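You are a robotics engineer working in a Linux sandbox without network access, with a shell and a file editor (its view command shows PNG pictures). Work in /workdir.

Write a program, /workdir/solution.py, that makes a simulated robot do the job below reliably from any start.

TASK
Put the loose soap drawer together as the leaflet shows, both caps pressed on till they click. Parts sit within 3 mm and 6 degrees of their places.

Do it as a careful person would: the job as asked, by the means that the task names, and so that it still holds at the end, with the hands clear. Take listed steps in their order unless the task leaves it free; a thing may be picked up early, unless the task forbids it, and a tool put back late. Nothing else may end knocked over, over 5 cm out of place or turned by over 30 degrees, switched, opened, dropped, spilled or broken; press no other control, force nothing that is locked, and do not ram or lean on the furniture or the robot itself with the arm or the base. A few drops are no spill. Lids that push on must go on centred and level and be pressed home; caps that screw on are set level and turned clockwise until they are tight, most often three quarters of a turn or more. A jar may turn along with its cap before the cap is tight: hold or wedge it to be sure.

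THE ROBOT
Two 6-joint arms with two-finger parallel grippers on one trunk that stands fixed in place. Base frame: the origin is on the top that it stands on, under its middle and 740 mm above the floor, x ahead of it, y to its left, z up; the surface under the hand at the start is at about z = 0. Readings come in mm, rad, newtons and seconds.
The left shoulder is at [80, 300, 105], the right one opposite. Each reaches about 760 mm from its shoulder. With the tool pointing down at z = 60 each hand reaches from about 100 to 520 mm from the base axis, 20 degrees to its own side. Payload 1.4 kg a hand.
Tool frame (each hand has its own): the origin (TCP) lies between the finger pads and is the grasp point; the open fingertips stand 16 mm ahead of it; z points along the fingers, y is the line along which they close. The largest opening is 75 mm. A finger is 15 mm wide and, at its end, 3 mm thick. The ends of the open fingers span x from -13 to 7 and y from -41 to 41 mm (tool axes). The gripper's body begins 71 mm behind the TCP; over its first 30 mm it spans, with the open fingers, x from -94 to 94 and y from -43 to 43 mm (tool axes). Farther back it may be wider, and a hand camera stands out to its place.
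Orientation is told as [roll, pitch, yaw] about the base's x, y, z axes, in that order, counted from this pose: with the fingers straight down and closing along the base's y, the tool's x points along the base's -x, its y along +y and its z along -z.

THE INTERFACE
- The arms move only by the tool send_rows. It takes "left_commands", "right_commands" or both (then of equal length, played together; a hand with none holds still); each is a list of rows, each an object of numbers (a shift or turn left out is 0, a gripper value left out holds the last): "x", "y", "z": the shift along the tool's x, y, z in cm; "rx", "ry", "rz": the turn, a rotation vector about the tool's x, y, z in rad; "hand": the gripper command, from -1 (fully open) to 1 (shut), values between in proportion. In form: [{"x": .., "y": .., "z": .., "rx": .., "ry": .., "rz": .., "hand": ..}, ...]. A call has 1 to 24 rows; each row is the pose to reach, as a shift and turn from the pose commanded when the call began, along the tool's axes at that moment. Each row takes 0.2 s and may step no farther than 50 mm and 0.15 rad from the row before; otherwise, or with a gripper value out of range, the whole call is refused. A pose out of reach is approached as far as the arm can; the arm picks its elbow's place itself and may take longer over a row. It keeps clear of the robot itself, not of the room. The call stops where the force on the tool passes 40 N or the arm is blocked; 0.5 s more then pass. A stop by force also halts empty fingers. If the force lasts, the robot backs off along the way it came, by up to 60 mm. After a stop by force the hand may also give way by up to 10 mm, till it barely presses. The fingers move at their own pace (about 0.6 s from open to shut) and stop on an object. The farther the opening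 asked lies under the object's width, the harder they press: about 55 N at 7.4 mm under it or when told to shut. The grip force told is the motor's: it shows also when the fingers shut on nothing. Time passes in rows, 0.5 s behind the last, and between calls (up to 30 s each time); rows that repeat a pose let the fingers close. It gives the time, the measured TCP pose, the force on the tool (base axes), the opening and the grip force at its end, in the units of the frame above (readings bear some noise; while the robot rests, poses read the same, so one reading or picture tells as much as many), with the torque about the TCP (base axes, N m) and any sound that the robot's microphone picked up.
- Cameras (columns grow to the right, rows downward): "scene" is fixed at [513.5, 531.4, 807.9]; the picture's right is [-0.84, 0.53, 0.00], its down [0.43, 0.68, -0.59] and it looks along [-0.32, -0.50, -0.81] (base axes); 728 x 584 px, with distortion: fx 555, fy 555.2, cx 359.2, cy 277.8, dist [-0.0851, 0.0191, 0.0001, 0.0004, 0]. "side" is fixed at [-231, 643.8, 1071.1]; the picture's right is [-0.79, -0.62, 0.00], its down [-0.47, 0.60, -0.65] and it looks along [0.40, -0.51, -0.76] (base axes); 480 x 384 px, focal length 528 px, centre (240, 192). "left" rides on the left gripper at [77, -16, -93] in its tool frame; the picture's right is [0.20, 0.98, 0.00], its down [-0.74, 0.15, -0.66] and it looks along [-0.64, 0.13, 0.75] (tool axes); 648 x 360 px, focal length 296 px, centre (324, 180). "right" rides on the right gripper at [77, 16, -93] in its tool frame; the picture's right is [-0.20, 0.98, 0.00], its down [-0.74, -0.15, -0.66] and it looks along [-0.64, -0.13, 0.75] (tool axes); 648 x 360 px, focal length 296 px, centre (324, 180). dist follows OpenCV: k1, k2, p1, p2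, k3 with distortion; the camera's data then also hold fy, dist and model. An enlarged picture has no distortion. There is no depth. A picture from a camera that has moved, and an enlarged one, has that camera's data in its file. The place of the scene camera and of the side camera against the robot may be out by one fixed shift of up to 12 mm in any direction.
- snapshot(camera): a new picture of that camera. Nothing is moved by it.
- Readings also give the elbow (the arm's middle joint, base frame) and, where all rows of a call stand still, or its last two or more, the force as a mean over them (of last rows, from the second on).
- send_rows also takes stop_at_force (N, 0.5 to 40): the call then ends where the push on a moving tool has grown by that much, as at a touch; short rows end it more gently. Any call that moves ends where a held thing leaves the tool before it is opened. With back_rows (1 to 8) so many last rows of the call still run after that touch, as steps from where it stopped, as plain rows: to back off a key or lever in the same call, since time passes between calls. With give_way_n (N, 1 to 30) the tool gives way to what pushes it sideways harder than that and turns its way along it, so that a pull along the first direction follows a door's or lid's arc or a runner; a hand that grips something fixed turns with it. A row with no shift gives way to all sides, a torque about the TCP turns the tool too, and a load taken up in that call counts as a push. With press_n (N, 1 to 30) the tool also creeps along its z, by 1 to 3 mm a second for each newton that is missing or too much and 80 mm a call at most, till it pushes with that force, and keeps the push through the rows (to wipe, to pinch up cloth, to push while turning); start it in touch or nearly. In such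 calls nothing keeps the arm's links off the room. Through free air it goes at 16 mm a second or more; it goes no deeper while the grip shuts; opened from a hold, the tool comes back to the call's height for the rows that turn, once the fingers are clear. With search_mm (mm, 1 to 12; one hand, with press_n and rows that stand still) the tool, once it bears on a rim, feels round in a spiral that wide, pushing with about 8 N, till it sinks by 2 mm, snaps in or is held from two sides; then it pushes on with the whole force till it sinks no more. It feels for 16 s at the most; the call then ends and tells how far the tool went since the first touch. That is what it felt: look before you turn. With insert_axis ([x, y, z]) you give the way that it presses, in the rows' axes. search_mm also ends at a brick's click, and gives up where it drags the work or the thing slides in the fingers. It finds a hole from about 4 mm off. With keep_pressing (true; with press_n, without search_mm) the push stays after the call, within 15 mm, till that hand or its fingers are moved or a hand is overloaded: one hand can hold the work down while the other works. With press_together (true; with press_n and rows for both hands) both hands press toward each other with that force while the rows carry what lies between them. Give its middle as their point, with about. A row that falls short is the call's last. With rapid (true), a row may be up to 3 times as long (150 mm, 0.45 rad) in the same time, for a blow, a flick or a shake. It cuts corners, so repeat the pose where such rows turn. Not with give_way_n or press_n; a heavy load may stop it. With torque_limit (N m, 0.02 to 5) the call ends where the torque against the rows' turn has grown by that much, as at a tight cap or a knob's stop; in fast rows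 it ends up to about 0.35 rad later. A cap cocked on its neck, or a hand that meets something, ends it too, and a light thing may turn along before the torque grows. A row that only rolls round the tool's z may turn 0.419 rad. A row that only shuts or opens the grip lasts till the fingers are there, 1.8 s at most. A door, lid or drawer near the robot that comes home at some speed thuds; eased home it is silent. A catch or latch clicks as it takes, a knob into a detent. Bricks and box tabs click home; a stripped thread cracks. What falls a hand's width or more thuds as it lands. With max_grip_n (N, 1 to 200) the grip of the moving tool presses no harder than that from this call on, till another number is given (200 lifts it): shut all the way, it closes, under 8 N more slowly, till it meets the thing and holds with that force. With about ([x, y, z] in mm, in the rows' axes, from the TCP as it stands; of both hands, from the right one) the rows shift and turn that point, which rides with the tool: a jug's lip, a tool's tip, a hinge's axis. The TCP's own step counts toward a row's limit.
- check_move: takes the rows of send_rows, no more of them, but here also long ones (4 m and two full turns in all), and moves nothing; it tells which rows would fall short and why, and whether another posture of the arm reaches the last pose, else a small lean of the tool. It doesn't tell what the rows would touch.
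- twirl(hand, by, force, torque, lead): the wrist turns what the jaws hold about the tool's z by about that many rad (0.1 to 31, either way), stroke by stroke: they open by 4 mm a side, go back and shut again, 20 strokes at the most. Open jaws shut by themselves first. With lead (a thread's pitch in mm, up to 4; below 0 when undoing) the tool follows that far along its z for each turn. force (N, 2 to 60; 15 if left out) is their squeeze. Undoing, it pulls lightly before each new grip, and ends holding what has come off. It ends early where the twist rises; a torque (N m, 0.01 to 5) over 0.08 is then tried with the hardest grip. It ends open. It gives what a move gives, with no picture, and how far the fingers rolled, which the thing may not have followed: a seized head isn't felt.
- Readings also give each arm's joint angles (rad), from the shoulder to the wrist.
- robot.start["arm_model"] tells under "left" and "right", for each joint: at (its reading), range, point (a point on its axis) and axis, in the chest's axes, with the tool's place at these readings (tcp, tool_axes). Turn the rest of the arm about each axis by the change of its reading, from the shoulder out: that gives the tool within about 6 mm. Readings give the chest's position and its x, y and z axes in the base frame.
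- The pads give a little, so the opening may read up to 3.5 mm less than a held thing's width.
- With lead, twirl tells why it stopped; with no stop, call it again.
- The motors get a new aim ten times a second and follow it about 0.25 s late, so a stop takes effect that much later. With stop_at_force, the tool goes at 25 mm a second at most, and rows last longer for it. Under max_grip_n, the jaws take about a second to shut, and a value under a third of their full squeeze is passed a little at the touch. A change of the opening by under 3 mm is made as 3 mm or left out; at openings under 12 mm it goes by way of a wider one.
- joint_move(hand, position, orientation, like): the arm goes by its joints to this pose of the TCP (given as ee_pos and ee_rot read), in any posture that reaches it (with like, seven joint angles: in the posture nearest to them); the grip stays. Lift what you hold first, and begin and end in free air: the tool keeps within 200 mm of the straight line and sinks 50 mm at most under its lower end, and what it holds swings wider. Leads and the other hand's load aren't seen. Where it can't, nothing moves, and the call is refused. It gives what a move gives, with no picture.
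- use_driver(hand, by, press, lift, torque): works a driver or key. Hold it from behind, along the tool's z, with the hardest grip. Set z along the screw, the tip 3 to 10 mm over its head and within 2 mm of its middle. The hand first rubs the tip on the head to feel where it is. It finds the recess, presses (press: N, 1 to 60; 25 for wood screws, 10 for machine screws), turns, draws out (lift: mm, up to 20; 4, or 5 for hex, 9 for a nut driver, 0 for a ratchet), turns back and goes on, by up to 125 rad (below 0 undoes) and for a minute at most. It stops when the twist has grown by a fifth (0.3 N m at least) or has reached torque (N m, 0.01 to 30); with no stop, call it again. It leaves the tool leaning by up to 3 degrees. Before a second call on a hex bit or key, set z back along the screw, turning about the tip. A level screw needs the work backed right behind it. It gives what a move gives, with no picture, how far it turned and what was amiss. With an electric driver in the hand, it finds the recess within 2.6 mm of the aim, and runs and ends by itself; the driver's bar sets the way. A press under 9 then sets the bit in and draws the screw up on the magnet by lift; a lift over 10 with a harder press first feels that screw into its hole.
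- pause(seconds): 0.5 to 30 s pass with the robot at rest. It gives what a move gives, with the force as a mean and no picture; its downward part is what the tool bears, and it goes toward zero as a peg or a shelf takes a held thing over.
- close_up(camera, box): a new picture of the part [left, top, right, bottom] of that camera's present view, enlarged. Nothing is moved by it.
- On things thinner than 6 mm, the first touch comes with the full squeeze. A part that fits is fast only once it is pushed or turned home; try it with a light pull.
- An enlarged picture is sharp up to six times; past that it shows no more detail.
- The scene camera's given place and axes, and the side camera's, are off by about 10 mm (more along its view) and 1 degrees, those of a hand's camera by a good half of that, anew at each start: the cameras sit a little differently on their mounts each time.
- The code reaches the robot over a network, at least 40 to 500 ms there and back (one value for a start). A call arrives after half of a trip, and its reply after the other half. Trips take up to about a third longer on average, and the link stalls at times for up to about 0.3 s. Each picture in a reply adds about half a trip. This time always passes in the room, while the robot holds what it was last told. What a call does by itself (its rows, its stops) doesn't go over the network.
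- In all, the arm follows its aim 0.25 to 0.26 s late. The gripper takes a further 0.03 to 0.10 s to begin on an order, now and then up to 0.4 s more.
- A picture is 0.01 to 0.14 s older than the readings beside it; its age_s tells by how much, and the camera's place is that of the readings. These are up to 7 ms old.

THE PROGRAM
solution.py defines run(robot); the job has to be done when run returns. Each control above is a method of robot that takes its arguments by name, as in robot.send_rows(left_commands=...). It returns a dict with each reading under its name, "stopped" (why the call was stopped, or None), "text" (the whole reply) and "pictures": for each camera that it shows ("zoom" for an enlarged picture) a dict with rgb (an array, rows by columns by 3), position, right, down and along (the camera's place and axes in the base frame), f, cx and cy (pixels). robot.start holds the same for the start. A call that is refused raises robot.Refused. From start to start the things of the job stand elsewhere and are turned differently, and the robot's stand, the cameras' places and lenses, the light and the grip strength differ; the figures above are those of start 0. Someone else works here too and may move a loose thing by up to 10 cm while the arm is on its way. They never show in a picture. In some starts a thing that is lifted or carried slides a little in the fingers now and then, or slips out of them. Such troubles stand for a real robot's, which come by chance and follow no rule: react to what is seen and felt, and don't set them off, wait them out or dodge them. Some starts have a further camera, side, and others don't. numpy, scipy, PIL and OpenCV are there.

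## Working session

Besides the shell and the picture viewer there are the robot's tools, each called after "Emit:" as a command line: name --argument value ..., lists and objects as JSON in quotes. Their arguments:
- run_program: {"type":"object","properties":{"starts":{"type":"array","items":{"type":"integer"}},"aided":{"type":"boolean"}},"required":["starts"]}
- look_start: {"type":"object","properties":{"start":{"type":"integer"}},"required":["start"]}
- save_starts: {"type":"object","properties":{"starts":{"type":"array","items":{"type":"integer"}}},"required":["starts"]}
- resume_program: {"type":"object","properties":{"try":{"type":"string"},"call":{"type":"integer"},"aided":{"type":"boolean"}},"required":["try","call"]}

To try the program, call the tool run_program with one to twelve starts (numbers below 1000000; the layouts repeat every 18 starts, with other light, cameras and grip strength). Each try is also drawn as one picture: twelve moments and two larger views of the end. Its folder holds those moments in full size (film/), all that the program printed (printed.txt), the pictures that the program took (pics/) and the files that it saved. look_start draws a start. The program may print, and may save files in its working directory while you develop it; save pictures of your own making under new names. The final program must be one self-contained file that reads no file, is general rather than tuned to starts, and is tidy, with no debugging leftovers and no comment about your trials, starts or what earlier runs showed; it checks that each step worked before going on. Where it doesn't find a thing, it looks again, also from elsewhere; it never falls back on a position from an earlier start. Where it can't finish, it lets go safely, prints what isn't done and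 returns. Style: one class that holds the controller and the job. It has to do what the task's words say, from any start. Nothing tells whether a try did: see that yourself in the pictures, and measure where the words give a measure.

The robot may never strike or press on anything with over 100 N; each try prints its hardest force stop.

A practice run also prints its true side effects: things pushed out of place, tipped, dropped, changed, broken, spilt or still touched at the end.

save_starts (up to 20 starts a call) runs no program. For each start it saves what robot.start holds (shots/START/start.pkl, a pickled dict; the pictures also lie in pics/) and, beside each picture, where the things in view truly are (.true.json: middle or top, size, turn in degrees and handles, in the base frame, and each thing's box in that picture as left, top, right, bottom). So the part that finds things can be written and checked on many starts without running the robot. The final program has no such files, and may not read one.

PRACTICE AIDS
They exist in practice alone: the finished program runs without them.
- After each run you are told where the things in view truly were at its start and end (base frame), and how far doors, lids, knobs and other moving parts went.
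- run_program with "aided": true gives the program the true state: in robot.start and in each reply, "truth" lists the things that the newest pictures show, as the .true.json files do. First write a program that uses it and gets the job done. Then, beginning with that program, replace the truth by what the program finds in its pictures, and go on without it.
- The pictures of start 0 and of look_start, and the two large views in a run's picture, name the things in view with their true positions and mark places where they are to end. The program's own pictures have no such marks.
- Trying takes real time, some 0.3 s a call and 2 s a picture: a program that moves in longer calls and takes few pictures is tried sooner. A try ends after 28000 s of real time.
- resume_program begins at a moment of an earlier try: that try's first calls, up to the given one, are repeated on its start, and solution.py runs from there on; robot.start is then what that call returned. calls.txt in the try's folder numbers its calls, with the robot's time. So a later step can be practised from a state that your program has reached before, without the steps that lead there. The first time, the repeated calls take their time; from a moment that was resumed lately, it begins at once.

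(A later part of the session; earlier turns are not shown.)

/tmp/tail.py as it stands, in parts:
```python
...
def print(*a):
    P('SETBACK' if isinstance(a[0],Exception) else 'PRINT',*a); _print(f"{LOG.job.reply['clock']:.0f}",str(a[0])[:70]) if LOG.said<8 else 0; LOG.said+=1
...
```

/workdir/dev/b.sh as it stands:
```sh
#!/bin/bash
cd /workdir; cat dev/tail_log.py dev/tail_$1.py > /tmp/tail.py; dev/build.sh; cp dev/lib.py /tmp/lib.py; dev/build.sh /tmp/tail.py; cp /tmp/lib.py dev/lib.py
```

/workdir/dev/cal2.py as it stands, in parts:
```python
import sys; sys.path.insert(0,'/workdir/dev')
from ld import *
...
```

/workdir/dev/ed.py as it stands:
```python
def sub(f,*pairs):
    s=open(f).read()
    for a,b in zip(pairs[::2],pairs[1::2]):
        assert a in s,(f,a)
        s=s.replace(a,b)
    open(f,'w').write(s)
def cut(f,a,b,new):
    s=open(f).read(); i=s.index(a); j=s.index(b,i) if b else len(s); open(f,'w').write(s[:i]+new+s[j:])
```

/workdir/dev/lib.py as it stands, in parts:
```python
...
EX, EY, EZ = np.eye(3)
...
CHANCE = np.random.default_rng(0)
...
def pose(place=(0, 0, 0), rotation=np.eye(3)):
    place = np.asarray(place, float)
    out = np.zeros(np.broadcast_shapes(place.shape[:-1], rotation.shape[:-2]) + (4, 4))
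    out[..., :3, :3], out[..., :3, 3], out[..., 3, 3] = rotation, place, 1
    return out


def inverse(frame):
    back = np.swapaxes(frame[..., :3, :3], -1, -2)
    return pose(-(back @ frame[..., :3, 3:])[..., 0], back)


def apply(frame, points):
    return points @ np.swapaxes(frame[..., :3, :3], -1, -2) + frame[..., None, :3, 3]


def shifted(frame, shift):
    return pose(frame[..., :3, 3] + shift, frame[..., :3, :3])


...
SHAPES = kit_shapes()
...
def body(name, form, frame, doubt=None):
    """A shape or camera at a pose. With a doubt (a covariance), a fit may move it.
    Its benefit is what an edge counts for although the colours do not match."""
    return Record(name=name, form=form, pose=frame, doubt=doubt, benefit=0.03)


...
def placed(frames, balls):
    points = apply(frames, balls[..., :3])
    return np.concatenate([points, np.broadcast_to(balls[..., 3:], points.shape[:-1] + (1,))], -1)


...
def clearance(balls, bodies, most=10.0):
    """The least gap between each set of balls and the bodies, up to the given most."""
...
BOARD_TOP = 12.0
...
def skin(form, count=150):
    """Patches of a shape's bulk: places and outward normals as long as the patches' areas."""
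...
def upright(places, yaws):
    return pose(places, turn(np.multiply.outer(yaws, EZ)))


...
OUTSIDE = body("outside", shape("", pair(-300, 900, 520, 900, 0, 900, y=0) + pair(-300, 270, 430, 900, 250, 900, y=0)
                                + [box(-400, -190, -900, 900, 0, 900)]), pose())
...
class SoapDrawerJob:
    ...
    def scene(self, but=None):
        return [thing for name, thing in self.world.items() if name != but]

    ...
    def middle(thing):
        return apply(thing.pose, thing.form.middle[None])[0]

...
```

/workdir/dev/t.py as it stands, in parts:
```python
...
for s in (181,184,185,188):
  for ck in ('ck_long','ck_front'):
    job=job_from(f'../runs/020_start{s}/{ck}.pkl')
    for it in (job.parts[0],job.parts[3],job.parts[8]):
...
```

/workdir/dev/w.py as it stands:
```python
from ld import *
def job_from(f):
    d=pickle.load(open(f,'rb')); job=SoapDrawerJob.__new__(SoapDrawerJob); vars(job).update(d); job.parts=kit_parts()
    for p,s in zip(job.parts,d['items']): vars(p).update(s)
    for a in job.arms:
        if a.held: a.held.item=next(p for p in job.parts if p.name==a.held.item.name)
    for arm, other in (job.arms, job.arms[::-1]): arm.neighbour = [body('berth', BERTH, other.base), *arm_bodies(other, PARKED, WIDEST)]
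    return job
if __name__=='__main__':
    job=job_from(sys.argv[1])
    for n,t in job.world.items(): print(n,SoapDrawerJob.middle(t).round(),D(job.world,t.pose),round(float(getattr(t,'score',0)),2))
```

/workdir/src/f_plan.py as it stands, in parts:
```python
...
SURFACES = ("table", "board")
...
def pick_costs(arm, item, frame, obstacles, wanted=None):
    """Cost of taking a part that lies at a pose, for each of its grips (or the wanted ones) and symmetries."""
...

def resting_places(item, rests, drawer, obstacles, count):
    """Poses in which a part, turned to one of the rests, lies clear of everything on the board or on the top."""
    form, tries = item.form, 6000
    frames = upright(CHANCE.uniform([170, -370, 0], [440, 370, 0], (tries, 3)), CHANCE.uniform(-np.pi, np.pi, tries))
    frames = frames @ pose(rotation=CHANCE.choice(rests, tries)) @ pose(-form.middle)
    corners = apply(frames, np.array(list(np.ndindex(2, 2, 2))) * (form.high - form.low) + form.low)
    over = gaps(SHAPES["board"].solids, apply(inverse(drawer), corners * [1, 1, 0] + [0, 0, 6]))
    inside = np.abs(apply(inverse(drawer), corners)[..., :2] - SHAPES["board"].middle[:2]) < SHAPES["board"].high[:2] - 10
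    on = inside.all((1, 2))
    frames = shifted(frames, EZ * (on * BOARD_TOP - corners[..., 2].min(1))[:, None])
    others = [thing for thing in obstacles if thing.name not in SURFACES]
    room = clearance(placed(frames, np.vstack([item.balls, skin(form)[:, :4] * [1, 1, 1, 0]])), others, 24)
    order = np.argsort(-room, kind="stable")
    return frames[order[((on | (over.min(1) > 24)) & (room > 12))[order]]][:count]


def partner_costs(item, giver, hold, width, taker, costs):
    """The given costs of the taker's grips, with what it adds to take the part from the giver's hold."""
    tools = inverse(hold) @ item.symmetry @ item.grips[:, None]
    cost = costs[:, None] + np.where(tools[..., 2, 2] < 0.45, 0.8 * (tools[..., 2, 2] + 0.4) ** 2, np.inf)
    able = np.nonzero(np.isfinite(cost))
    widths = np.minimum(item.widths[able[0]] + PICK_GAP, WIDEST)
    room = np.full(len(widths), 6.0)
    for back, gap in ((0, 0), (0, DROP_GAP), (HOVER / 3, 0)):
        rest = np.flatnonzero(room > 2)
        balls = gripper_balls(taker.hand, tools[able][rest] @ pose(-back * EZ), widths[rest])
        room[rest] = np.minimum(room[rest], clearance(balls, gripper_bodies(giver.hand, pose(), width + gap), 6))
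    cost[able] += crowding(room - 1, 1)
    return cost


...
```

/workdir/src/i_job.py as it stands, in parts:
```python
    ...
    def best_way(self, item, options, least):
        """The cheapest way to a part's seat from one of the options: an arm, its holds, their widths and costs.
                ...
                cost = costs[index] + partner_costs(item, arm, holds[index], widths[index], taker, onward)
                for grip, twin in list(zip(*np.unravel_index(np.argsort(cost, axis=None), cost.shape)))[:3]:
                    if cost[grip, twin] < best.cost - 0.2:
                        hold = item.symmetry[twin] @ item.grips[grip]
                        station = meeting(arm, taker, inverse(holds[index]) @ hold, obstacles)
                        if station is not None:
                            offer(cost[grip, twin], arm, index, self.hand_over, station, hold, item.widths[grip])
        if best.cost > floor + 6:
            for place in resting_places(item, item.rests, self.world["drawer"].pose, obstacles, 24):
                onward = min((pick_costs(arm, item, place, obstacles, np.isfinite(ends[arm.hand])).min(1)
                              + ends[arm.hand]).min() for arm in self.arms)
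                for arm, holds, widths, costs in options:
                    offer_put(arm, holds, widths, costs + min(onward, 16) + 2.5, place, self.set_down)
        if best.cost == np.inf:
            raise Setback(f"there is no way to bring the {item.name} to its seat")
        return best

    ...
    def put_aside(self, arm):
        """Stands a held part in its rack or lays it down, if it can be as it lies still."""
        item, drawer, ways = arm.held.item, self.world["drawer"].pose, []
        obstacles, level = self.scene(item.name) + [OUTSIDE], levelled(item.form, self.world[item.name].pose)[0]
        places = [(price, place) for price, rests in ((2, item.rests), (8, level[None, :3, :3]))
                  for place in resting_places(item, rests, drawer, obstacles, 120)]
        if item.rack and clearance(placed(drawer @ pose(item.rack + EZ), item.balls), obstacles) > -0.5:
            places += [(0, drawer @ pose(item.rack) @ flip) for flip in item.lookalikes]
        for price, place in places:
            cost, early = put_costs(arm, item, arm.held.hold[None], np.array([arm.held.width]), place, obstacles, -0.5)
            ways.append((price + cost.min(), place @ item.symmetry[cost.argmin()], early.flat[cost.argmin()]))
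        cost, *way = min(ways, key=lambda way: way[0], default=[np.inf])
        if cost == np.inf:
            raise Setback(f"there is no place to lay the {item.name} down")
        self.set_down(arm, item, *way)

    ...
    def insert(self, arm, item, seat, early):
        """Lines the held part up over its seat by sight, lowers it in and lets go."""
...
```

```bash
cd /workdir && cat > /tmp/e1.py <<'E'
import sys; sys.path.insert(0,'/workdir/dev')
from ed import *
cut('src/f_plan.py','def resting_places(','def partner_costs(',
'''def resting_places(item, rests, drawer, obstacles, count):
    """Poses all over the board and the top in which a part, turned to one of the rests, lies clear of everything.

    Each comes with a price for how near it is to other things."""
    form, tries = item.form, 5000
    middles = CHANCE.uniform([160, -350, 0], [440, 350, 0], (tries, 3))
    frames = upright(middles, CHANCE.uniform(-np.pi, np.pi, tries))
    frames = frames @ pose(rotation=CHANCE.choice(rests, tries)) @ pose(-form.middle)
    corners = apply(frames, np.array(list(np.ndindex(2, 2, 2))) * (form.high - form.low) + form.low)
    board = SHAPES["board"]
    on = (np.abs(apply(inverse(drawer), corners) - board.middle) < board.high - board.middle - 4)[..., :2].all((1, 2))
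    frames = shifted(frames, EZ * (on * BOARD_TOP - corners[..., 2].min(1))[:, None])
    balls = placed(frames, np.vstack([item.balls, skin(form)[:, :4] * [1, 1, 1, 0]]))
    room = np.minimum(clearance(balls, [thing for thing in obstacles if thing.name not in SURFACES], 25),
                      np.where(on, 25, clearance(balls, [body("board", board, drawer)], 25)))
    free = np.flatnonzero(room > 9)
    _, cell, crowd = np.unique(middles[free] // 70, axis=0, return_inverse=True, return_counts=True)
    chosen = free[np.argsort(CHANCE.random(len(free)) * crowd[cell.ravel()] / room[free] ** 2)[:count]]
    return list(zip(0.08 * (25 - room[chosen]), frames[chosen]))


''')
sub('src/i_job.py','''        places = [(price, place) for price, rests in ((2, item.rests), (8, level[None, :3, :3]))
                  for place in resting_places(item, rests, drawer, obstacles, 120)]''',
'''        places = [(price + extra, place) for extra, rests in ((2, item.rests), (8, level[None, :3, :3]))
                  for price, place in resting_places(item, rests, drawer, obstacles, 120)]''',
'''            for place in resting_places(item, item.rests, self.world["drawer"].pose, obstacles, 24):''',
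'''            for price, place in resting_places(item, item.rests, self.world["drawer"].pose, obstacles, 40):''',
'''costs + min(onward, 16) + 2.5, place''','''costs + min(onward, 16) + price + 2.5, place''')
E
python3 /tmp/e1.py; dev/b.sh a; cd dev; cat > t2.py <<'E'
from w import *
job=job_from('../runs/021_start180/ck61.pkl')
item=job.parts[1]; arm=job.arms[0]
job.set_down=lambda *a: print('ok',a[2:])
job.put_aside(arm)
for s in (181,184,185,188):
  for ck in ('ck_long','ck_front'):
    job=job_from(f'../runs/020_start{s}/{ck}.pkl')
    for it in (job.parts[0],job.parts[3],job.parts[8]):
        t=time.time();R=resting_places(it,it.rests,job.world['drawer'].pose,job.scene(it.name)+[OUTSIDE],40); P=np.array([r[1] for r in R]); M=apply(P,it.form.middle[None])[:,0]; print(s,ck,it.name,len(P),np.percentile(M[:,0],[0,50,100]).round(),np.percentile(M[:,1],[0,25,50,75,100]).round(),np.mean([r[0] for r in R]).round(1),round(time.time()-t,1))
job=job_from('../runs/020_start181/bw402.pkl'); item=job.parts[8]
t=time.time(); thing,obstacles=job.world[item.name],job.scene(item.name)+[OUTSIDE]
costs=[pick_costs(arm,item,thing.pose,obstacles) for arm in job.arms]
w=job.best_way(item,[(arm,item.grips,item.widths,c.min(1)) for arm,c in zip(job.arms,costs)],1.5)
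print(w.cost,w.arm.hand,w.step.__name__,w.details,time.time()-t)
E
python3 t2.py
```

```text
ok (array([[ -0.  ,  -0.01,  -1.  , 187.61],
       [  0.  ,  -1.  ,   0.01,  86.16],
       [ -1.  ,   0.  ,   0.  ,   2.  ],
       [  0.  ,   0.  ,   0.  ,   1.  ]]), np.float64(3.0))
181 ck_long long divider 40 [160. 238. 400.] [-349. -344. -339. -324. -307.] 0.2 1.4
181 ck_long softener cup 40 [173. 276. 382.] [-348. -341. -320.  -80.  -34.] 0.5 0.9
181 ck_long front panel 40 [164. 317. 436.] [-347. -338. -317. -264.  284.] 0.4 1.5
181 ck_front long divider 40 [171. 245. 379.] [-350. -335. -138. -101.  304.] 0.3 1.5
181 ck_front softener cup 40 [166. 221. 357.] [-347. -159. -102.  -65.  331.] 0.2 1.0
181 ck_front front panel 40 [160. 250. 439.] [-340. -272. -110.  199.  315.] 0.3 1.5
184 ck_long long divider 8 [162. 173. 211.] [-335. -323. -282.  169.  205.] 0.7 1.4
184 ck_long softener cup 40 [161. 264. 352.] [-341. -214. -185. -143.  251.] 0.4 1.0
184 ck_long front panel 23 [160. 205. 440.] [-346. -244.   73.  196.  348.] 0.8 1.5
184 ck_front long divider 40 [161. 314. 388.] [-341. -224. -212. -177.  215.] 0.3 1.7
184 ck_front softener cup 40 [160. 275. 386.] [-349. -269. -160.  159.  254.] 0.4 1.0
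184 ck_front front panel 40 [160. 313. 433.] [-348. -248. -205.  110.  343.] 0.4 1.5
185 ck_long long divider 40 [160. 176. 262.] [-346. -314. -251.  -90.  177.] 0.3 1.1
185 ck_long softener cup 40 [161. 210. 402.] [-348. -213. -176. -103.  213.] 0.3 0.8
185 ck_long front panel 40 [160. 199. 434.] [-348. -256. -149.   30.  348.] 0.4 1.2
185 ck_front long divider 40 [160. 220. 425.] [-338. -269. -221. -135.  348.] 0.2 1.3
185 ck_front softener cup 40 [160. 233. 429.] [-312. -244. -181.  -43.  257.] 0.2 0.9
185 ck_front front panel 40 [164. 279. 437.] [-342. -227. -180.   70.  350.] 0.3 1.3
188 ck_long long divider 40 [160. 221. 363.] [-349. -189. -140.  253.  342.] 0.2 1.1
188 ck_long softener cup 40 [165. 236. 388.] [-344. -116.  132.  229.  345.] 0.2 0.9
188 ck_long front panel 40 [162. 278. 435.] [-347. -170.  -67.  215.  344.] 0.3 1.3
188 ck_front long divider 40 [161. 229. 363.] [-349. -175.  -54.  192.  347.] 0.3 1.2
188 ck_front softener cup 40 [160. 213. 358.] [-346. -133.  201.  276.  343.] 0.2 0.9
188 ck_front front panel 40 [161. 268. 439.] [-349. -168.  -77.  245.  337.] 0.3 1.3
5.569294330573515 right set_down (array([[ -0.32,  -0.95,   0.  , 281.19],
       [  0.95,  -0.32,   0.  , -66.14],
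       [  0.  ,   0.  ,   1.  ,  12.  ],
       [  0.  ,   0.  ,   0.  ,   1.  ]]), np.float64(0.0)) 2.5514140129089355
```

```bash
cd /workdir && ls && ls runs | tail -20 && wc -l src/*.py solution.py && cat dev/b.sh dev/build.sh && cat dev/tail_log.py dev/tail_a.py
```

```text
dev
pics
runs
shots
solution.py
src
start0
tools_view.py
v
016_start3
016_start4
017_start10
017_start3
017_start4
017_start8
018_start3
019_start10
019_start3
019_start4
019_start8
020_start180
020_start181
020_start182
020_start183
020_start184
020_start185
020_start186
020_start188
021_start180
   198 src/a_geom.py
    67 src/b_shapes.py
   255 src/c_vision.py
   201 src/d_arm.py
   265 src/e_search.py
   329 src/f_plan.py
   384 src/g_core.py
   134 src/h_find.py
   412 src/i_job.py
  2373 solution.py
  4618 total
#!/bin/bash
cd /workdir; cat dev/tail_log.py dev/tail_$1.py > /tmp/tail.py; dev/build.sh; cp dev/lib.py /tmp/lib.py; dev/build.sh /tmp/tail.py; cp /tmp/lib.py dev/lib.py
#!/bin/bash
# usage: build.sh tail.py  -> solution.py = src/*.py + tail
cd /workdir; python - "$@" <<'PY'
import sys,glob
out=''
for f in sorted(glob.glob('src/*.py')):
    t=open(f).read().strip('\n')
    out+=('' if not out else '\n\n' if t.startswith('    ') else '\n\n\n')+t
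out+='\n'
if len(sys.argv)>1: out+='\n\n'+open(sys.argv[1]).read()
open('solution.py','w').write(out); compile(out,'solution.py','exec')
open('dev/lib.py','w').write(out)
PY
import pickle, time, os, traceback
np.set_printoptions(precision=2,suppress=True,linewidth=200)
LOG=Record(depth=0,n=0,job=None,save=True)
def _draw(seen,things,scene):
    im=np.clip(seen.rgb,0,255).astype(np.uint8).copy()
    for t in things:
        l=outline(seen,t,scene,pitch=6,most=1500)
        if len(l.index)<3: continue
        for p in l.pixel:
            q=np.round(p).astype(int); im[q[1],q[0]:q[0]+2]=(255,255,0) if t is things[0] else (255,0,0)
    return cv2.resize(im,(648,int(648*im.shape[0]/im.shape[1])))
def _mont(I,name):
    if not I: return
    h=max(i.shape[0] for i in I); I=[np.pad(i,((0,h-i.shape[0]),(0,0),(0,0))) for i in I]
    while len(I)%2: I.append(0*I[0])
    cv2.imwrite(name,np.vstack([np.hstack(I[k:k+2]) for k in range(0,len(I),2)])[:,:,::-1],[cv2.IMWRITE_JPEG_QUALITY,88])
_print=print; _out=open('log.txt','w')
def P(*a): _print(f"{LOG.job.reply['clock']:6.1f}#{LOG.calls}"+' '*LOG.depth,*a,flush=True,file=_out)
def print(*a):
    P('SETBACK' if isinstance(a[0],Exception) else 'PRINT',*a); _print(f"{LOG.job.reply['clock']:.0f}",str(a[0])[:70]) if LOG.said<8 else 0; LOG.said+=1
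LOG.said=0
def dump(name,*things):
    def pack(x):
        if isinstance(x,list): return [pack(y) for y in x]
        if isinstance(x,Record) and hasattr(x,'rgb'): return Record(**{**vars(x),'rgb':x.rgb.astype(np.float16)})
        return x
    pickle.dump(pack(list(things)),open(name+'.pkl','wb'))
def D(job,F):
    F=inverse(job.world['drawer'].pose)@F; return f"{F[:3,3].round(1)}{np.degrees(turn_vector(F)).round(1)}"
def wrap(name,before=None,after=None):
    f=getattr(SoapDrawerJob,name)
    def g(self,*a,**k):
        if before: before(self,*a,**k)
        LOG.depth+=1
        try: r=f(self,*a,**k)
        except Setback as e:
            LOG.depth-=1
            if name=='measure': _m(self,None,*a,**k)
            raise
        LOG.depth-=1
        if after: after(self,r,*a,**k)
        return r
    setattr(SoapDrawerJob,name,g)
def _m(job,r,item,views,doubt,marks):
    t=job.world[item.name]; LOG.n+=1
    P(f'm{LOG.n}',''.join(v.camera.name[:2]+' ' for v in views),f'{t.score:.2f}/{t.count}','moved',r and round(r,1),D(job,t.pose),[round(float(getattr(v.camera,"score",0)),2) for v in views])
    if r is None: dump(f'm{LOG.n}',item.name,views,doubt,marks,job.world)
    if LOG.save: _mont([_draw(v,[t]+marks,job.scene()) for v in views],f'm{LOG.n}.jpg')
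wrap('measure',None,_m)
wrap('best_way',None,lambda j,r,item,*a: P('way',item.name,r.arm.hand,r.step.__name__,f'{r.cost:.1f}',r.details[1] if len(r.details)==2 else ''))
wrap('take',lambda j,arm,item,grip,w,t=None: P('take',arm.hand,item.name,grip[:3,3].round(),grip[:3,2],w,'' if t is None else ('TIGHT',t[:3,3].round(),t[:3,2])),lambda j,r,arm,*a: P('got',arm.width))
for _n in ('insert','set_down','hand_over','lower','push','let_go','press','get_clear','drag','work_free','put_aside','check_all'):
    wrap(_n,(lambda n: lambda j,*a,**k: P(n))(_n)); getattr(SoapDrawerJob,_n).__name__=_n
wrap('inspect',None,lambda j,r,item: P('inspected',item.name,D(j,j.world[item.name].pose),round(j.world[item.name].score,2),np.round(j.world[item.name].lead)))
wrap('forget',lambda j,item: P('forget',item.name))
wrap('look_about',lambda j,v,l,lap: P('look_about',[i.name for i in j.missing()]))
def _g(j,r,arm,goal,*a,**k):
    s=step_to(j.tool(arm),goal)
    if LOG.glides or r: P('glide',arm.hand[0],s[:3].round(1),np.degrees(s[3:]).round(1),'F',np.array(j.reply[arm.hand+'_contact_force']),D(j,j.world[arm.held.item.name].pose) if arm.held else '',k or '',(j.reply['stopped'] or '')[:70])
wrap('glide',None,_g)
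_ident=identify
def identify(item,views,known,frames):
    r=_ident(item,views,known,frames)
    if len(views)<7 and LOG.save:
        LOG.n+=1; P(f'i{LOG.n}',item.name,f'{r.score:.2f}/{r.count} lead {r.lead:.0f}'); _mont([_draw(v,[r],known+[r]) for v in views],f'm{LOG.n}.jpg')
    return r
class Counted:
    def __init__(s,r): s.r=r; s.start=r.start; s.Refused=r.Refused; LOG.calls=0; s.keys=set(r.start)
    def __getattr__(s,n):
        f=getattr(s.r,n)
        def g(**k):
            out=f(**k); LOG.calls+=1
            new=[l for l in out['text'].splitlines() if not l.startswith(('clock','left','right','chest','stopped','truth','picture','zoom')) and l.strip()]
            if new and n=='send_rows': P('TEXT',new[:3])
            return out
        return g
def checkpoint(job,name):
    d={k:v for k,v in vars(job).items() if k not in('robot','reply','parts','pictures')}
    d['items']=[{k:getattr(p,k) for k in('setbacks','last','clicked','presses')} for p in job.parts]; d['calls']=LOG.calls
    pickle.dump(d,open(name+'.pkl','wb'))
wrap('advance',lambda j,item,due: checkpoint(j,f'ck{LOG.calls}'))
_tg=tight_grip
def tight_grip(arm,item,frame,shifts,obstacles):
    r=_tg(arm,item,frame,shifts,obstacles); P('tight',arm.hand,len(shifts),len(obstacles),round(r.margin,1),r.shift.round(),r.width); return r
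wrap('survey',None,lambda j,r: P('surveyed',[(i.name[:6],round(float(j.world[i.name].score),2)) for i in j.parts if i.name in j.world]))
LOG.glides=True
wrap('sits',None,lambda j,r,item: r and P('SITS',item.name,D(j,j.world[item.name].pose)))
_travel=SoapDrawerJob.travel
def travel(self,arm,goal,*a,**k):
    try: return _travel(self,arm,goal,*a,**k)
    except Setback as e: P('travel',arm.hand,e,goal,arm.joints,[l for l in self.reply['text'].splitlines() if not l.startswith(('clock','left_','right_','chest'))]); raise
SoapDrawerJob.travel=travel
wrap('glance',None,lambda j,r,arm: P('glance',arm.hand[0],f'{r.camera.score:.2f}/{r.camera.count}',np.round(step_to(tool_at(arm,arm.joints),j.tool(arm))[:3],1)))
wrap('misfit',None,lambda j,r,item: r[1]<20 and P('misfit',item.name,np.round(r,1)))
wrap('find_parts',lambda j,views: dump(f'fp{LOG.calls}',views,j.world))
wrap('check_all',None,lambda j,r: P('checked',[i.name for i in j.parts if i.name not in j.seated]))
def resume(robot,f):
    import sys; sys.modules.setdefault('solution',sys.modules.get(__name__))
    d=pickle.load(open(f,'rb')); LOG.job=job=SoapDrawerJob.__new__(SoapDrawerJob); vars(job).update(d); job.parts=kit_parts()
    job.robot=Counted(robot); job.pictures={n:robot.snapshot(camera=n)['pictures'][n] for n in job.gains}
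    for p,s in zip(job.parts,d['items']): vars(p).update(s)
    for a in job.arms:
        if a.held: a.held.item=next(p for p in job.parts if p.name==a.held.item.name)
    for arm, other in (job.arms, job.arms[::-1]): arm.neighbour = [body('berth', BERTH, other.base), *arm_bodies(other, PARKED, WIDEST)]
    job.note(robot.start); return job
def begin(robot):
    LOG.job=job=SoapDrawerJob(Counted(robot)); return job
def run(robot):
    job=begin(robot)
    try: job.run()
    except Exception: P(traceback.format_exc()); _print(traceback.format_exc()[-500:])
    _print('seated',len(job.seated),'cpu',round(time.process_time()))
```

```bash
cd /workdir && cat src/i_job.py
```

```text
    # ------------------------------------------------------------ choosing a way

    def seat_of(self, item):
        return self.world[item.host].pose @ item.seat

    def best_way(self, item, options, least):
        """The cheapest way to a part's seat from one of the options: an arm, its holds, their widths and costs.

        The part is seated straight away, or by the other hand, or after it is set down and taken anew."""
        obstacles, seat = self.scene(item.name) + [OUTSIDE], self.seat_of(item)
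        best = Record(cost=np.inf)

        def offer(cost, arm, index, step, *details):
            nonlocal best
            if cost < best.cost:
                best = Record(cost=cost, arm=arm, index=index, step=step, details=details)

        def offer_put(arm, holds, widths, costs, goal, step):
            some = np.flatnonzero(costs < best.cost - 0.5)
            if len(some):
                cost, early = put_costs(arm, item, holds[some], widths[some], goal, obstacles, least)
                cost += costs[some, None] + item.setbacks * CHANCE.random(cost.shape) + early * (step == self.set_down)
                index, twin = np.unravel_index(cost.argmin(), cost.shape)
                offer(cost[index, twin], arm, some[index], step, goal @ item.symmetry[twin], early[index, twin])

        for option in options:
            offer_put(*option, seat, self.insert)
        floor = min(costs.min() for *_, costs in options)
        if best.cost < floor + 4.5:
            return best
        ends = {arm.hand: put_costs(arm, item, item.grips, item.widths, seat, obstacles)[0].min(1) for arm in self.arms}
        for arm, holds, widths, costs in options:
            taker = self.other(arm)
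            onward = ends[taker.hand] + item.costs + 2.5
            for index in np.argsort(costs)[:30]:
                if costs[index] + onward.min() > best.cost - 0.5:
                    break
                cost = costs[index] + partner_costs(item, arm, holds[index], widths[index], taker, onward)
                for grip, twin in list(zip(*np.unravel_index(np.argsort(cost, axis=None), cost.shape)))[:3]:
                    if cost[grip, twin] < best.cost - 0.2:
                        hold = item.symmetry[twin] @ item.grips[grip]
                        station = meeting(arm, taker, inverse(holds[index]) @ hold, obstacles)
                        if station is not None:
                            offer(cost[grip, twin], arm, index, self.hand_over, station, hold, item.widths[grip])
        if best.cost > floor + 6:
            for price, place in resting_places(item, item.rests, self.world["drawer"].pose, obstacles, 40):
                onward = min((pick_costs(arm, item, place, obstacles, np.isfinite(ends[arm.hand])).min(1)
                              + ends[arm.hand]).min() for arm in self.arms)
                for arm, holds, widths, costs in options:
                    offer_put(arm, holds, widths, costs + min(onward, 16) + price + 2.5, place, self.set_down)
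        if best.cost == np.inf:
            raise Setback(f"there is no way to bring the {item.name} to its seat")
        return best

    # ------------------------------------------------------------ handling a part

    def pick_up(self, item):
        thing, obstacles = self.world[item.name], self.scene(item.name) + [OUTSIDE]
        costs = [pick_costs(arm, item, thing.pose, obstacles) for arm in self.arms]
        costs = [cost + item.setbacks * CHANCE.random(cost.shape) for cost in costs]
        if not np.isfinite(costs).any():
            return self.work_free(item)
        way = self.best_way(item, [(arm, item.grips, item.widths, cost.min(1)) for arm, cost in zip(self.arms, costs)], 1.5)
        twin = costs[way.arm is self.arms[1]][way.index].argmin()
        self.take(way.arm, item, item.symmetry[twin] @ item.grips[way.index], item.widths[way.index])
        self.lift(way.arm)

    def work_free(self, item):
        """Deals with a part that none of its usual grips reaches: takes it with a tight grip,
        or draws it to where one fits, or takes out a seated part that is in the way."""
        frame, seated = self.world[item.name].pose, [each.name for each in self.parts if each.name in self.seated]
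        choices = [[name] for name in seated if name in ("liquid gate", "short divider", "prewash sieve")]
        choices += [seated] * (bool(seated) and "siphon cap" not in seated)
        for gone in [[]] + choices * int(self.in_drawer(item)):
            obstacles = [thing for thing in self.scene(item.name) if thing.name not in gone] + [OUTSIDE]
            for shifts in (np.zeros((1, 3)), free_shifts(item, frame, obstacles)):
                found = max((tight_grip(arm, item, frame, shifts, obstacles) for arm in self.arms),
                            key=lambda grip: grip.merit)
                if found.margin < min(0.25 * item.setbacks, 2) * CHANCE.random():
                    continue
                if gone:
                    return self.pick_up(next(each for each in self.parts if each.name == gone[-1]))
                if found.shift.any():
                    item.setbacks += 1
                    return self.drag(item, found.shift)
                self.take(found.arm, item, found.grip, found.width, found.aim)
                return self.lift(found.arm)
        raise Setback(f"the {item.name} cannot be taken where it lies")

    def lift(self, arm):
        """Raises a held part straight up until it is clear of what is round it."""
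        item, heights = arm.held.item, np.arange(LIFT, 85, 5)
        balls = placed(shifted(self.world[item.name].pose, np.outer(heights, EZ)), item.balls)
        room = clearance(balls, self.scene(item.name), 9)
        self.back_off(arm, heights[np.argmax(room - 0.03 * heights)] * EZ, pace=5, stop_at_force=25)

    def take(self, arm, item, grip, width, tight=None):
        """Closes a hand on a part that lies somewhere or is in the other hand.

        In a tight place the hand opens less and comes to the given pose on the part instead of the grip."""
        thing, giver = self.world[item.name], self.holder(item)
        aim, gap = (grip, PICK_GAP) if tight is None else (tight, DROP_GAP)
        opening, doubt = min(width + gap, WIDEST), spread(1.2, 1.5) if item.views or giver else spread(2, 3)

        def before(back):
            return thing.pose @ aim @ pose(np.multiply.outer(back, -EZ))

        hovers = eased(arm, before(HOVER * np.array([1, 1.3, 1.6])))
        room = room_at(arm, hovers, opening, self.scene(item.name), 9) - 99 * (leeway(joints_for(arm, hovers)) < 0.02)
        item.views, item.clicked = None, False
        self.travel(arm, joints_for(arm, hovers[room.argmax()]), opening)
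        if tight is not None:
            self.glide(arm, hovers[room.argmax()] @ pose(3 * EZ))
        for back in (HOVER / 3, 0):
            if giver:
                lens, marks = self.lens(arm.hand), self.bodies(giver)[:2]
                views = frozen([self.shoot(self.lens(giver.hand), self.middle(thing), item.form.radius + 10)]
                               if back else [])
            else:
                lens, marks = self.glance(arm) if back else self.lens(arm.hand), self.landmarks()
                views = [lens] * bool(back)
            views.append(self.shoot(lens, before(-PAD)[:3, 3], min(item.form.radius + 14, 55)))
            if self.measure(item, views, doubt if back else spread(0.8, 0.6), marks) > 7 and not giver:
                raise Setback(f"the {item.name} has moved")
            if not back:
                self.settle(arm, before(HOVER / 4), 0.5 + gap / 12)
            self.glide(arm, before(back), 5, stop_at_force=10)
            if self.miss(arm, before(back)) > 4.5:
                raise Setback(f"the {arm.hand} hand has met something on its way to the {item.name}")
        self.settle(arm, before(0), 1.3)
        self.set_fingers(arm, 0)
        if not max(width - 4.5, 0.3 * width) < arm.width < width + 2.5:
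            self.set_fingers(arm, opening)
            raise Setback(f"the {arm.hand} hand has not got hold of the {item.name}")
        self.seated.discard(item.name)
        off = inverse(grip) @ inverse(thing.pose) @ self.tool(arm)
        hold = grip @ pose(off[:3, 3] * [1, 0, 1], turn(turn_vector(off) * EY))
        arm.held = Record(item=item, width=width, hold=hold, setbacks=item.setbacks)

    def let_go(self, arm, shift):
        width, arm.held = arm.held.width, None
        self.set_fingers(arm, min(width + DROP_GAP, WIDEST))
        self.back_off(arm, shift)

    def hand_over(self, giver, item, station, grip, width):
        taker = self.other(giver)
        self.park(taker)
        self.travel(giver, joints_for(giver, station))
        self.take(taker, item, grip, width)
        self.let_go(giver, -HOVER * self.tool(giver)[:3, 2])
        self.park(giver)

    def set_down(self, arm, item, place, early):
        """Lays a part down in the open."""
        self.travel(arm, joints_for(arm, shifted(place, 35 * EZ) @ arm.held.hold))
        lens = self.glance(arm)
        self.carry(arm)
        zoom = self.shoot(lens, self.middle(self.world[item.name]), item.form.radius + 10)
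        with suppress(Setback):
            self.measure(item, [lens, zoom], spread(1.5, 2.5), self.landmarks())
        self.glide(arm, shifted(place, 18 * EZ) @ arm.held.hold, stop_at_force=10)
        self.settle(arm, shifted(place, 15 * EZ) @ arm.held.hold, 1.3)
        for force in (5, 9):
            if self.height(item, place) > early + 3:
                self.glide(arm, shifted(place, (early - 1) * EZ) @ arm.held.hold, 3, touching=True, stop_at_force=force)
        self.let_go(arm, 35 * EZ)

    def put_aside(self, arm):
        """Stands a held part in its rack or lays it down, if it can be as it lies still."""
        item, drawer, ways = arm.held.item, self.world["drawer"].pose, []
        obstacles, level = self.scene(item.name) + [OUTSIDE], levelled(item.form, self.world[item.name].pose)[0]
        places = [(price + extra, place) for extra, rests in ((2, item.rests), (8, level[None, :3, :3]))
                  for price, place in resting_places(item, rests, drawer, obstacles, 120)]
        if item.rack and clearance(placed(drawer @ pose(item.rack + EZ), item.balls), obstacles) > -0.5:
            places += [(0, drawer @ pose(item.rack) @ flip) for flip in item.lookalikes]
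        for price, place in places:
            cost, early = put_costs(arm, item, arm.held.hold[None], np.array([arm.held.width]), place, obstacles, -0.5)
            ways.append((price + cost.min(), place @ item.symmetry[cost.argmin()], early.flat[cost.argmin()]))
        cost, *way = min(ways, key=lambda way: way[0], default=[np.inf])
        if cost == np.inf:
            raise Setback(f"there is no place to lay the {item.name} down")
        self.set_down(arm, item, *way)

    def watch(self, arm, item, seat):
        """Brings the other hand's camera to where it sees a part go in, from another side than the arm's own."""
        sites = apply(seat, item.sites + (item.entry + 3) * EZ)
        own = unit((self.tool(arm) @ arm.mount)[:3, 3] - sites.mean(0))
        other, near = self.other(arm), 130 + 0.5 * np.ptp(sites, axis=0).max()

        def judge(eyes):
            sight = unit(eyes - sites.mean(0))
            return 3 * np.abs(sight @ own) + sight[:, 2] + np.linalg.norm(eyes - sites.mean(0), axis=1) / 150

        points = np.repeat(sites, 3, axis=0) + CHANCE.normal(size=(3 * len(sites), 3)) * [5, 5, 1]
        if self.look_from(other, points, near, near + 150, judge, item.name, (0.45, 1.3), 0):
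            self.glance(other)
        return [arm.hand, other.hand, *self.fixed]

    def offset(self, item, goal):
        """How far a part is to the side of a pose, at its foot and by a third at its crown."""
        frame, points = self.world[item.name].pose, np.vstack([item.sites, item.crown / 3])
        return np.linalg.norm((apply(frame, points) - apply(goal, points))[:, :2], axis=1).max()

    def height(self, item, seat):
        return self.world[item.name].pose[2, 3] - seat[2, 3]

    def insert(self, arm, item, seat, early):
        """Lines the held part up over its seat by sight, lowers it in and lets go."""
        self.travel(arm, joints_for(arm, shifted(seat, (max(item.entry, 40) + 10) * EZ) @ arm.held.hold))
        self.glance(arm)
        self.carry(arm)
        cameras = self.watch(arm, item, seat)
        self.measure(item, self.close_views(item, cameras), spread(2, 3), self.landmarks())
        self.glide(arm, shifted(seat, (item.entry + 7) * EZ) @ arm.held.hold, 5, stop_at_force=10)
        self.measure(item, self.close_views(item, cameras), spread(0.8, 1), self.landmarks())
        clicks = self.clicks
        self.lower(arm, item, seat, early or 3.5 * item.cap, cameras)
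        for force in (16, 30) if item.cap and not early else ():
            if self.clicks == clicks:
                self.push(arm, self.height(item, seat), force)
        item.clicked = self.clicks > clicks
        self.let_go(arm, 40 * EZ)
        self.world[item.name].pose = seat
        views = self.close_views(item, cameras)
        self.measure(item, views, spread(1.5, 2), self.landmarks())
        item.views = views if len({seen.camera.name for seen in views}) > 1 else None

    def lower(self, arm, item, seat, floor, cameras):
        """Lowers a part past its rims to a height. Where it is caught, it is raised a little and lined up anew."""
        caught = 0
        while caught < 6:
            rim = max((rim for rim in item.rims if floor < rim < self.height(item, seat) + 2.5), default=None)
            for lap in range(0 if rim is None else 6):
                if self.offset(item, seat) < 0.7 + 0.15 * lap and self.height(item, seat) < rim + 6:
                    break
                self.glide(arm, shifted(seat, (rim + 2.5) * EZ) @ arm.held.hold, 3, stop_at_force=8)
            goal = floor if rim is None else max(rim - 5, floor)
            self.glide(arm, shifted(seat, goal * EZ) @ arm.held.hold, 4 if rim is None else 2,
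                       touching=True, stop_at_force=8 + 2 * caught)
            if self.height(item, seat) > goal + 2.5 and not (item.cap and self.height(item, seat) < 6.5):
                caught += 1
                self.back_off(arm, 4 * EZ)
                self.measure(item, self.close_views(item, cameras), spread(1.2, 2), self.landmarks())
            elif goal == floor:
                return
        if self.height(item, seat) > min(item.rims) - 2:
            raise Setback(f"the {item.name} does not go in")

    def push(self, arm, gap, force):
        """Pushes straight down across a gap until the soft arm bears with a force."""
        self.back_off(arm, -(gap + 0.7 * force + 3) * EZ, pace=2.5, touching=True, stop_at_force=force)

    def poise(self, item, spot, shift):
        """Brings the shut fingertips of the better placed hand just over a spot on a part.

        Gives that hand's arm, and its pose on the spot."""
        obstacles, item.views = self.scene(item.name) + [OUTSIDE], None
        choices = [(cost.min(), index, tools[cost.argmin()])
                   for index, (tools, cost) in enumerate(press_poses(arm, spot, shift, obstacles) for arm in self.arms)]
        cost, index, tool = min(choices, key=lambda choice: choice[0])
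        if cost == np.inf:
            raise Setback(f"the {item.name} cannot be reached")
        arm = self.arms[index]
        self.travel(arm, joints_for(arm, eased(arm, shifted(tool, max(25, 70 - spot[2]) * EZ))), 0)
        self.glance(arm)
        self.glide(arm, shifted(tool, 8 * EZ), stop_at_force=10)
        self.settle(arm, shifted(tool, 6 * EZ), 1.3)
        return arm, tool

    def press(self, item, proud):
        """Presses a part that stands proud of its seat home."""
        thing, clicks = self.world[item.name], self.clicks
        arm, _ = self.poise(item, apply(thing.pose, item.crown[None])[0], 0 * EZ)
        self.push(arm, proud + 6, 30 if item.cap else 6 + 6 * item.presses)
        item.clicked = item.cap and self.clicks > clicks
        thing.pose = shifted(thing.pose, -proud * EZ)
        self.back_off(arm, (proud + 30) * EZ)

    def drag(self, item, shift):
        """Draws a part along with the shut fingertips lightly on top of it."""
        thing, middle = self.world[item.name], self.middle(self.world[item.name])
        depth = cast([thing], middle + 200 * EZ, -EZ[None])[0][0]
        arm, tool = self.poise(item, middle + (200 - min(depth, 200)) * EZ, shift)
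        start = shifted(tool, -2 * EZ)
        self.glide(arm, start, 2, touching=True, stop_at_force=15)
        self.glide(arm, shifted(start, shift + 6 * unit(shift)), 3, start, touching=True, stop_at_force=25)
        thing.pose = shifted(thing.pose, (self.tool(arm) - start)[:3, 3] * [1, 1, 0])
        self.back_off(arm, 60 * EZ)

    def misfit(self, item):
        """How far a part stands proud of its seat, how far to the side of it, and by how many degrees it is turned."""
        frames, seat = self.world[item.name].pose @ item.symmetry, self.seat_of(item)
        cosine = (np.einsum("nij,ij->n", frames[:, :3, :3], seat[:3, :3]) - 1) / 2
        frame = frames[cosine.argmax()]
        cosine = frame[:3, 2] @ seat[:3, 2] if item.round else cosine.max()
        shift = (apply(frame, item.form.middle[None]) - apply(seat, item.form.middle[None]))[0]
        return shift[2], np.linalg.norm(shift[:2]), np.degrees(np.arccos(min(cosine, 1)))

    def sits(self, item):
        """Whether a part's last views show it in its seat about as well as anywhere. If so, it is taken to be there."""
        thing, (proud, aside, turned) = self.world[item.name], self.misfit(item)
        if np.hypot(proud, aside) > 6 or turned > 9 or (item.cap and item.presses < 2):
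            return False
        seated = body(item.name, item.form, self.seat_of(item), item.play)
        seated.benefit = thing.benefit
        fit(frozen(item.views), [seated], self.scene(item.name) + [seated])
        if seated.score > thing.score - 0.06 or (np.hypot(proud, aside) < 1.6 and turned < 3):
            self.world[item.name] = body(item.name, item.form, seated.pose)
            return True
        return False

    # ------------------------------------------------------------ the job

    def advance(self, item, due):
        """Takes the next step with a part: toward its seat if it is due, or else out of the way."""
        arm = self.holder(item)
        if arm and (not due or item.setbacks > arm.held.setbacks + 2):
            self.put_aside(arm)
        elif arm:
            way = self.best_way(item, [(arm, arm.held.hold[None], np.array([arm.held.width]), np.zeros(1))], -0.5)
            way.step(arm, item, *way.details)
        elif item.clicked:
            self.world[item.name].pose = self.seat_of(item)
            self.seated.add(item.name)
        elif self.missing():
            for each in self.arms:
                self.park(each)
            self.find_parts([self.shoot(self.lens(name)) for name in self.fixed])
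        elif not item.views:
            self.inspect(item)
        elif self.sits(item):
            self.seated.add(item.name)
        else:
            proud, aside, turned = self.misfit(item)
            item.presses += 1
            if -3 < proud < min(item.rims) - 2 and aside < 4 and turned < 8 and item.presses < 4:
                self.press(item, max(proud, 0))
            else:
                item.presses = 0
                self.pick_up(item)

    def get_clear(self):
        """Draws the hands back from whatever they are close to."""
        for arm in sorted(self.arms, key=lambda arm: bool(arm.held)):
            if clearance(arm_balls(arm, arm.joints, arm.width, self.load(arm)), self.obstacles(arm), 20) > 12:
                continue
            if arm.held:
                self.lift(arm)
            else:
                self.back_off(arm, -30 * self.tool(arm)[:3, 2], stop_at_force=15)

    def attempt(self, step, *details):
        """Takes a step and tells whether it worked. After a setback the hands are drawn clear."""
        try:
            step(*details)
            return True
        except Setback as setback:
            print(setback)
        try:
            self.get_clear()
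        except Setback as setback:
            print(setback)
        return False

    def assemble(self):
        """Seats the loose parts in their order, unless one gives too much trouble. Tells whether all sit.

        A part that lies in the drawer before its turn is dealt with first."""
        for _ in range(250):
            if not (loose := self.loose()):
                break
            strays = [item for item in loose[1:] if self.in_drawer(item)]
            item = ([item for item in loose if self.holder(item)] + strays + loose)[0]
            if item.setbacks > 16:
                break
            if not self.attempt(self.advance, item, item is loose[0] and not strays):
                item.setbacks, item.views = item.setbacks + 1, None
        return not self.loose()

    def check_all(self):
        """Looks into the drawer with both hands' cameras, and takes up again what is no longer in its seat."""
        points, views = apply(self.world["drawer"].pose, CHANCE.uniform([-95, -70, 60], [90, 70, 70], (12, 3))), []
        for arm in self.arms:
            if self.look_from(arm, points, 220, 340, steep=(1.0, 1.45), opening=0):
                views.append(self.shoot(self.glance(arm), points.mean(0), 115))
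        for item in self.parts:
            thing, known = self.world[item.name], self.scene(item.name)
            found = body(item.name, item.form, thing.pose, unspun(spread(2, 2), item, thing.pose))
            found.benefit = SHADE
            fit(frozen(views), [found], known + [found])
            moved = np.linalg.norm(self.middle(found) - self.middle(thing))
            if moved > 3 or (found.count > 40 and found.score < 0.45):
                self.seated.discard(item.name)
                item.views, item.clicked = None, False

    def run(self):
        if any(self.attempt(self.survey) for _ in range(3)):
            for lap in range(3):
                if not self.assemble() or lap == 2:
                    break
                if self.attempt(self.check_all) and not self.loose():
                    break
        for arm in self.arms:
            if arm.held:
                any(self.attempt(self.put_aside, arm) for _ in range(3))
            any(self.attempt(self.park, arm) for _ in range(3))
        undone = ", ".join(item.name for item in self.loose())
        print(f"Not done: {undone}" if undone else "The soap drawer is put together.")


def run(robot):
    SoapDrawerJob(robot).run()
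```

```bash
cd /workdir && dev/b.sh a && tail -8 solution.py && cp -r src dev/src_022
```

```text
    job.note(robot.start); return job
def begin(robot):
    LOG.job=job=SoapDrawerJob(Counted(robot)); return job
def run(robot):
    job=begin(robot)
    try: job.run()
    except Exception: P(traceback.format_exc()); _print(traceback.format_exc()[-500:])
    _print('seated',len(job.seated),'cpu',round(time.process_time()))
```

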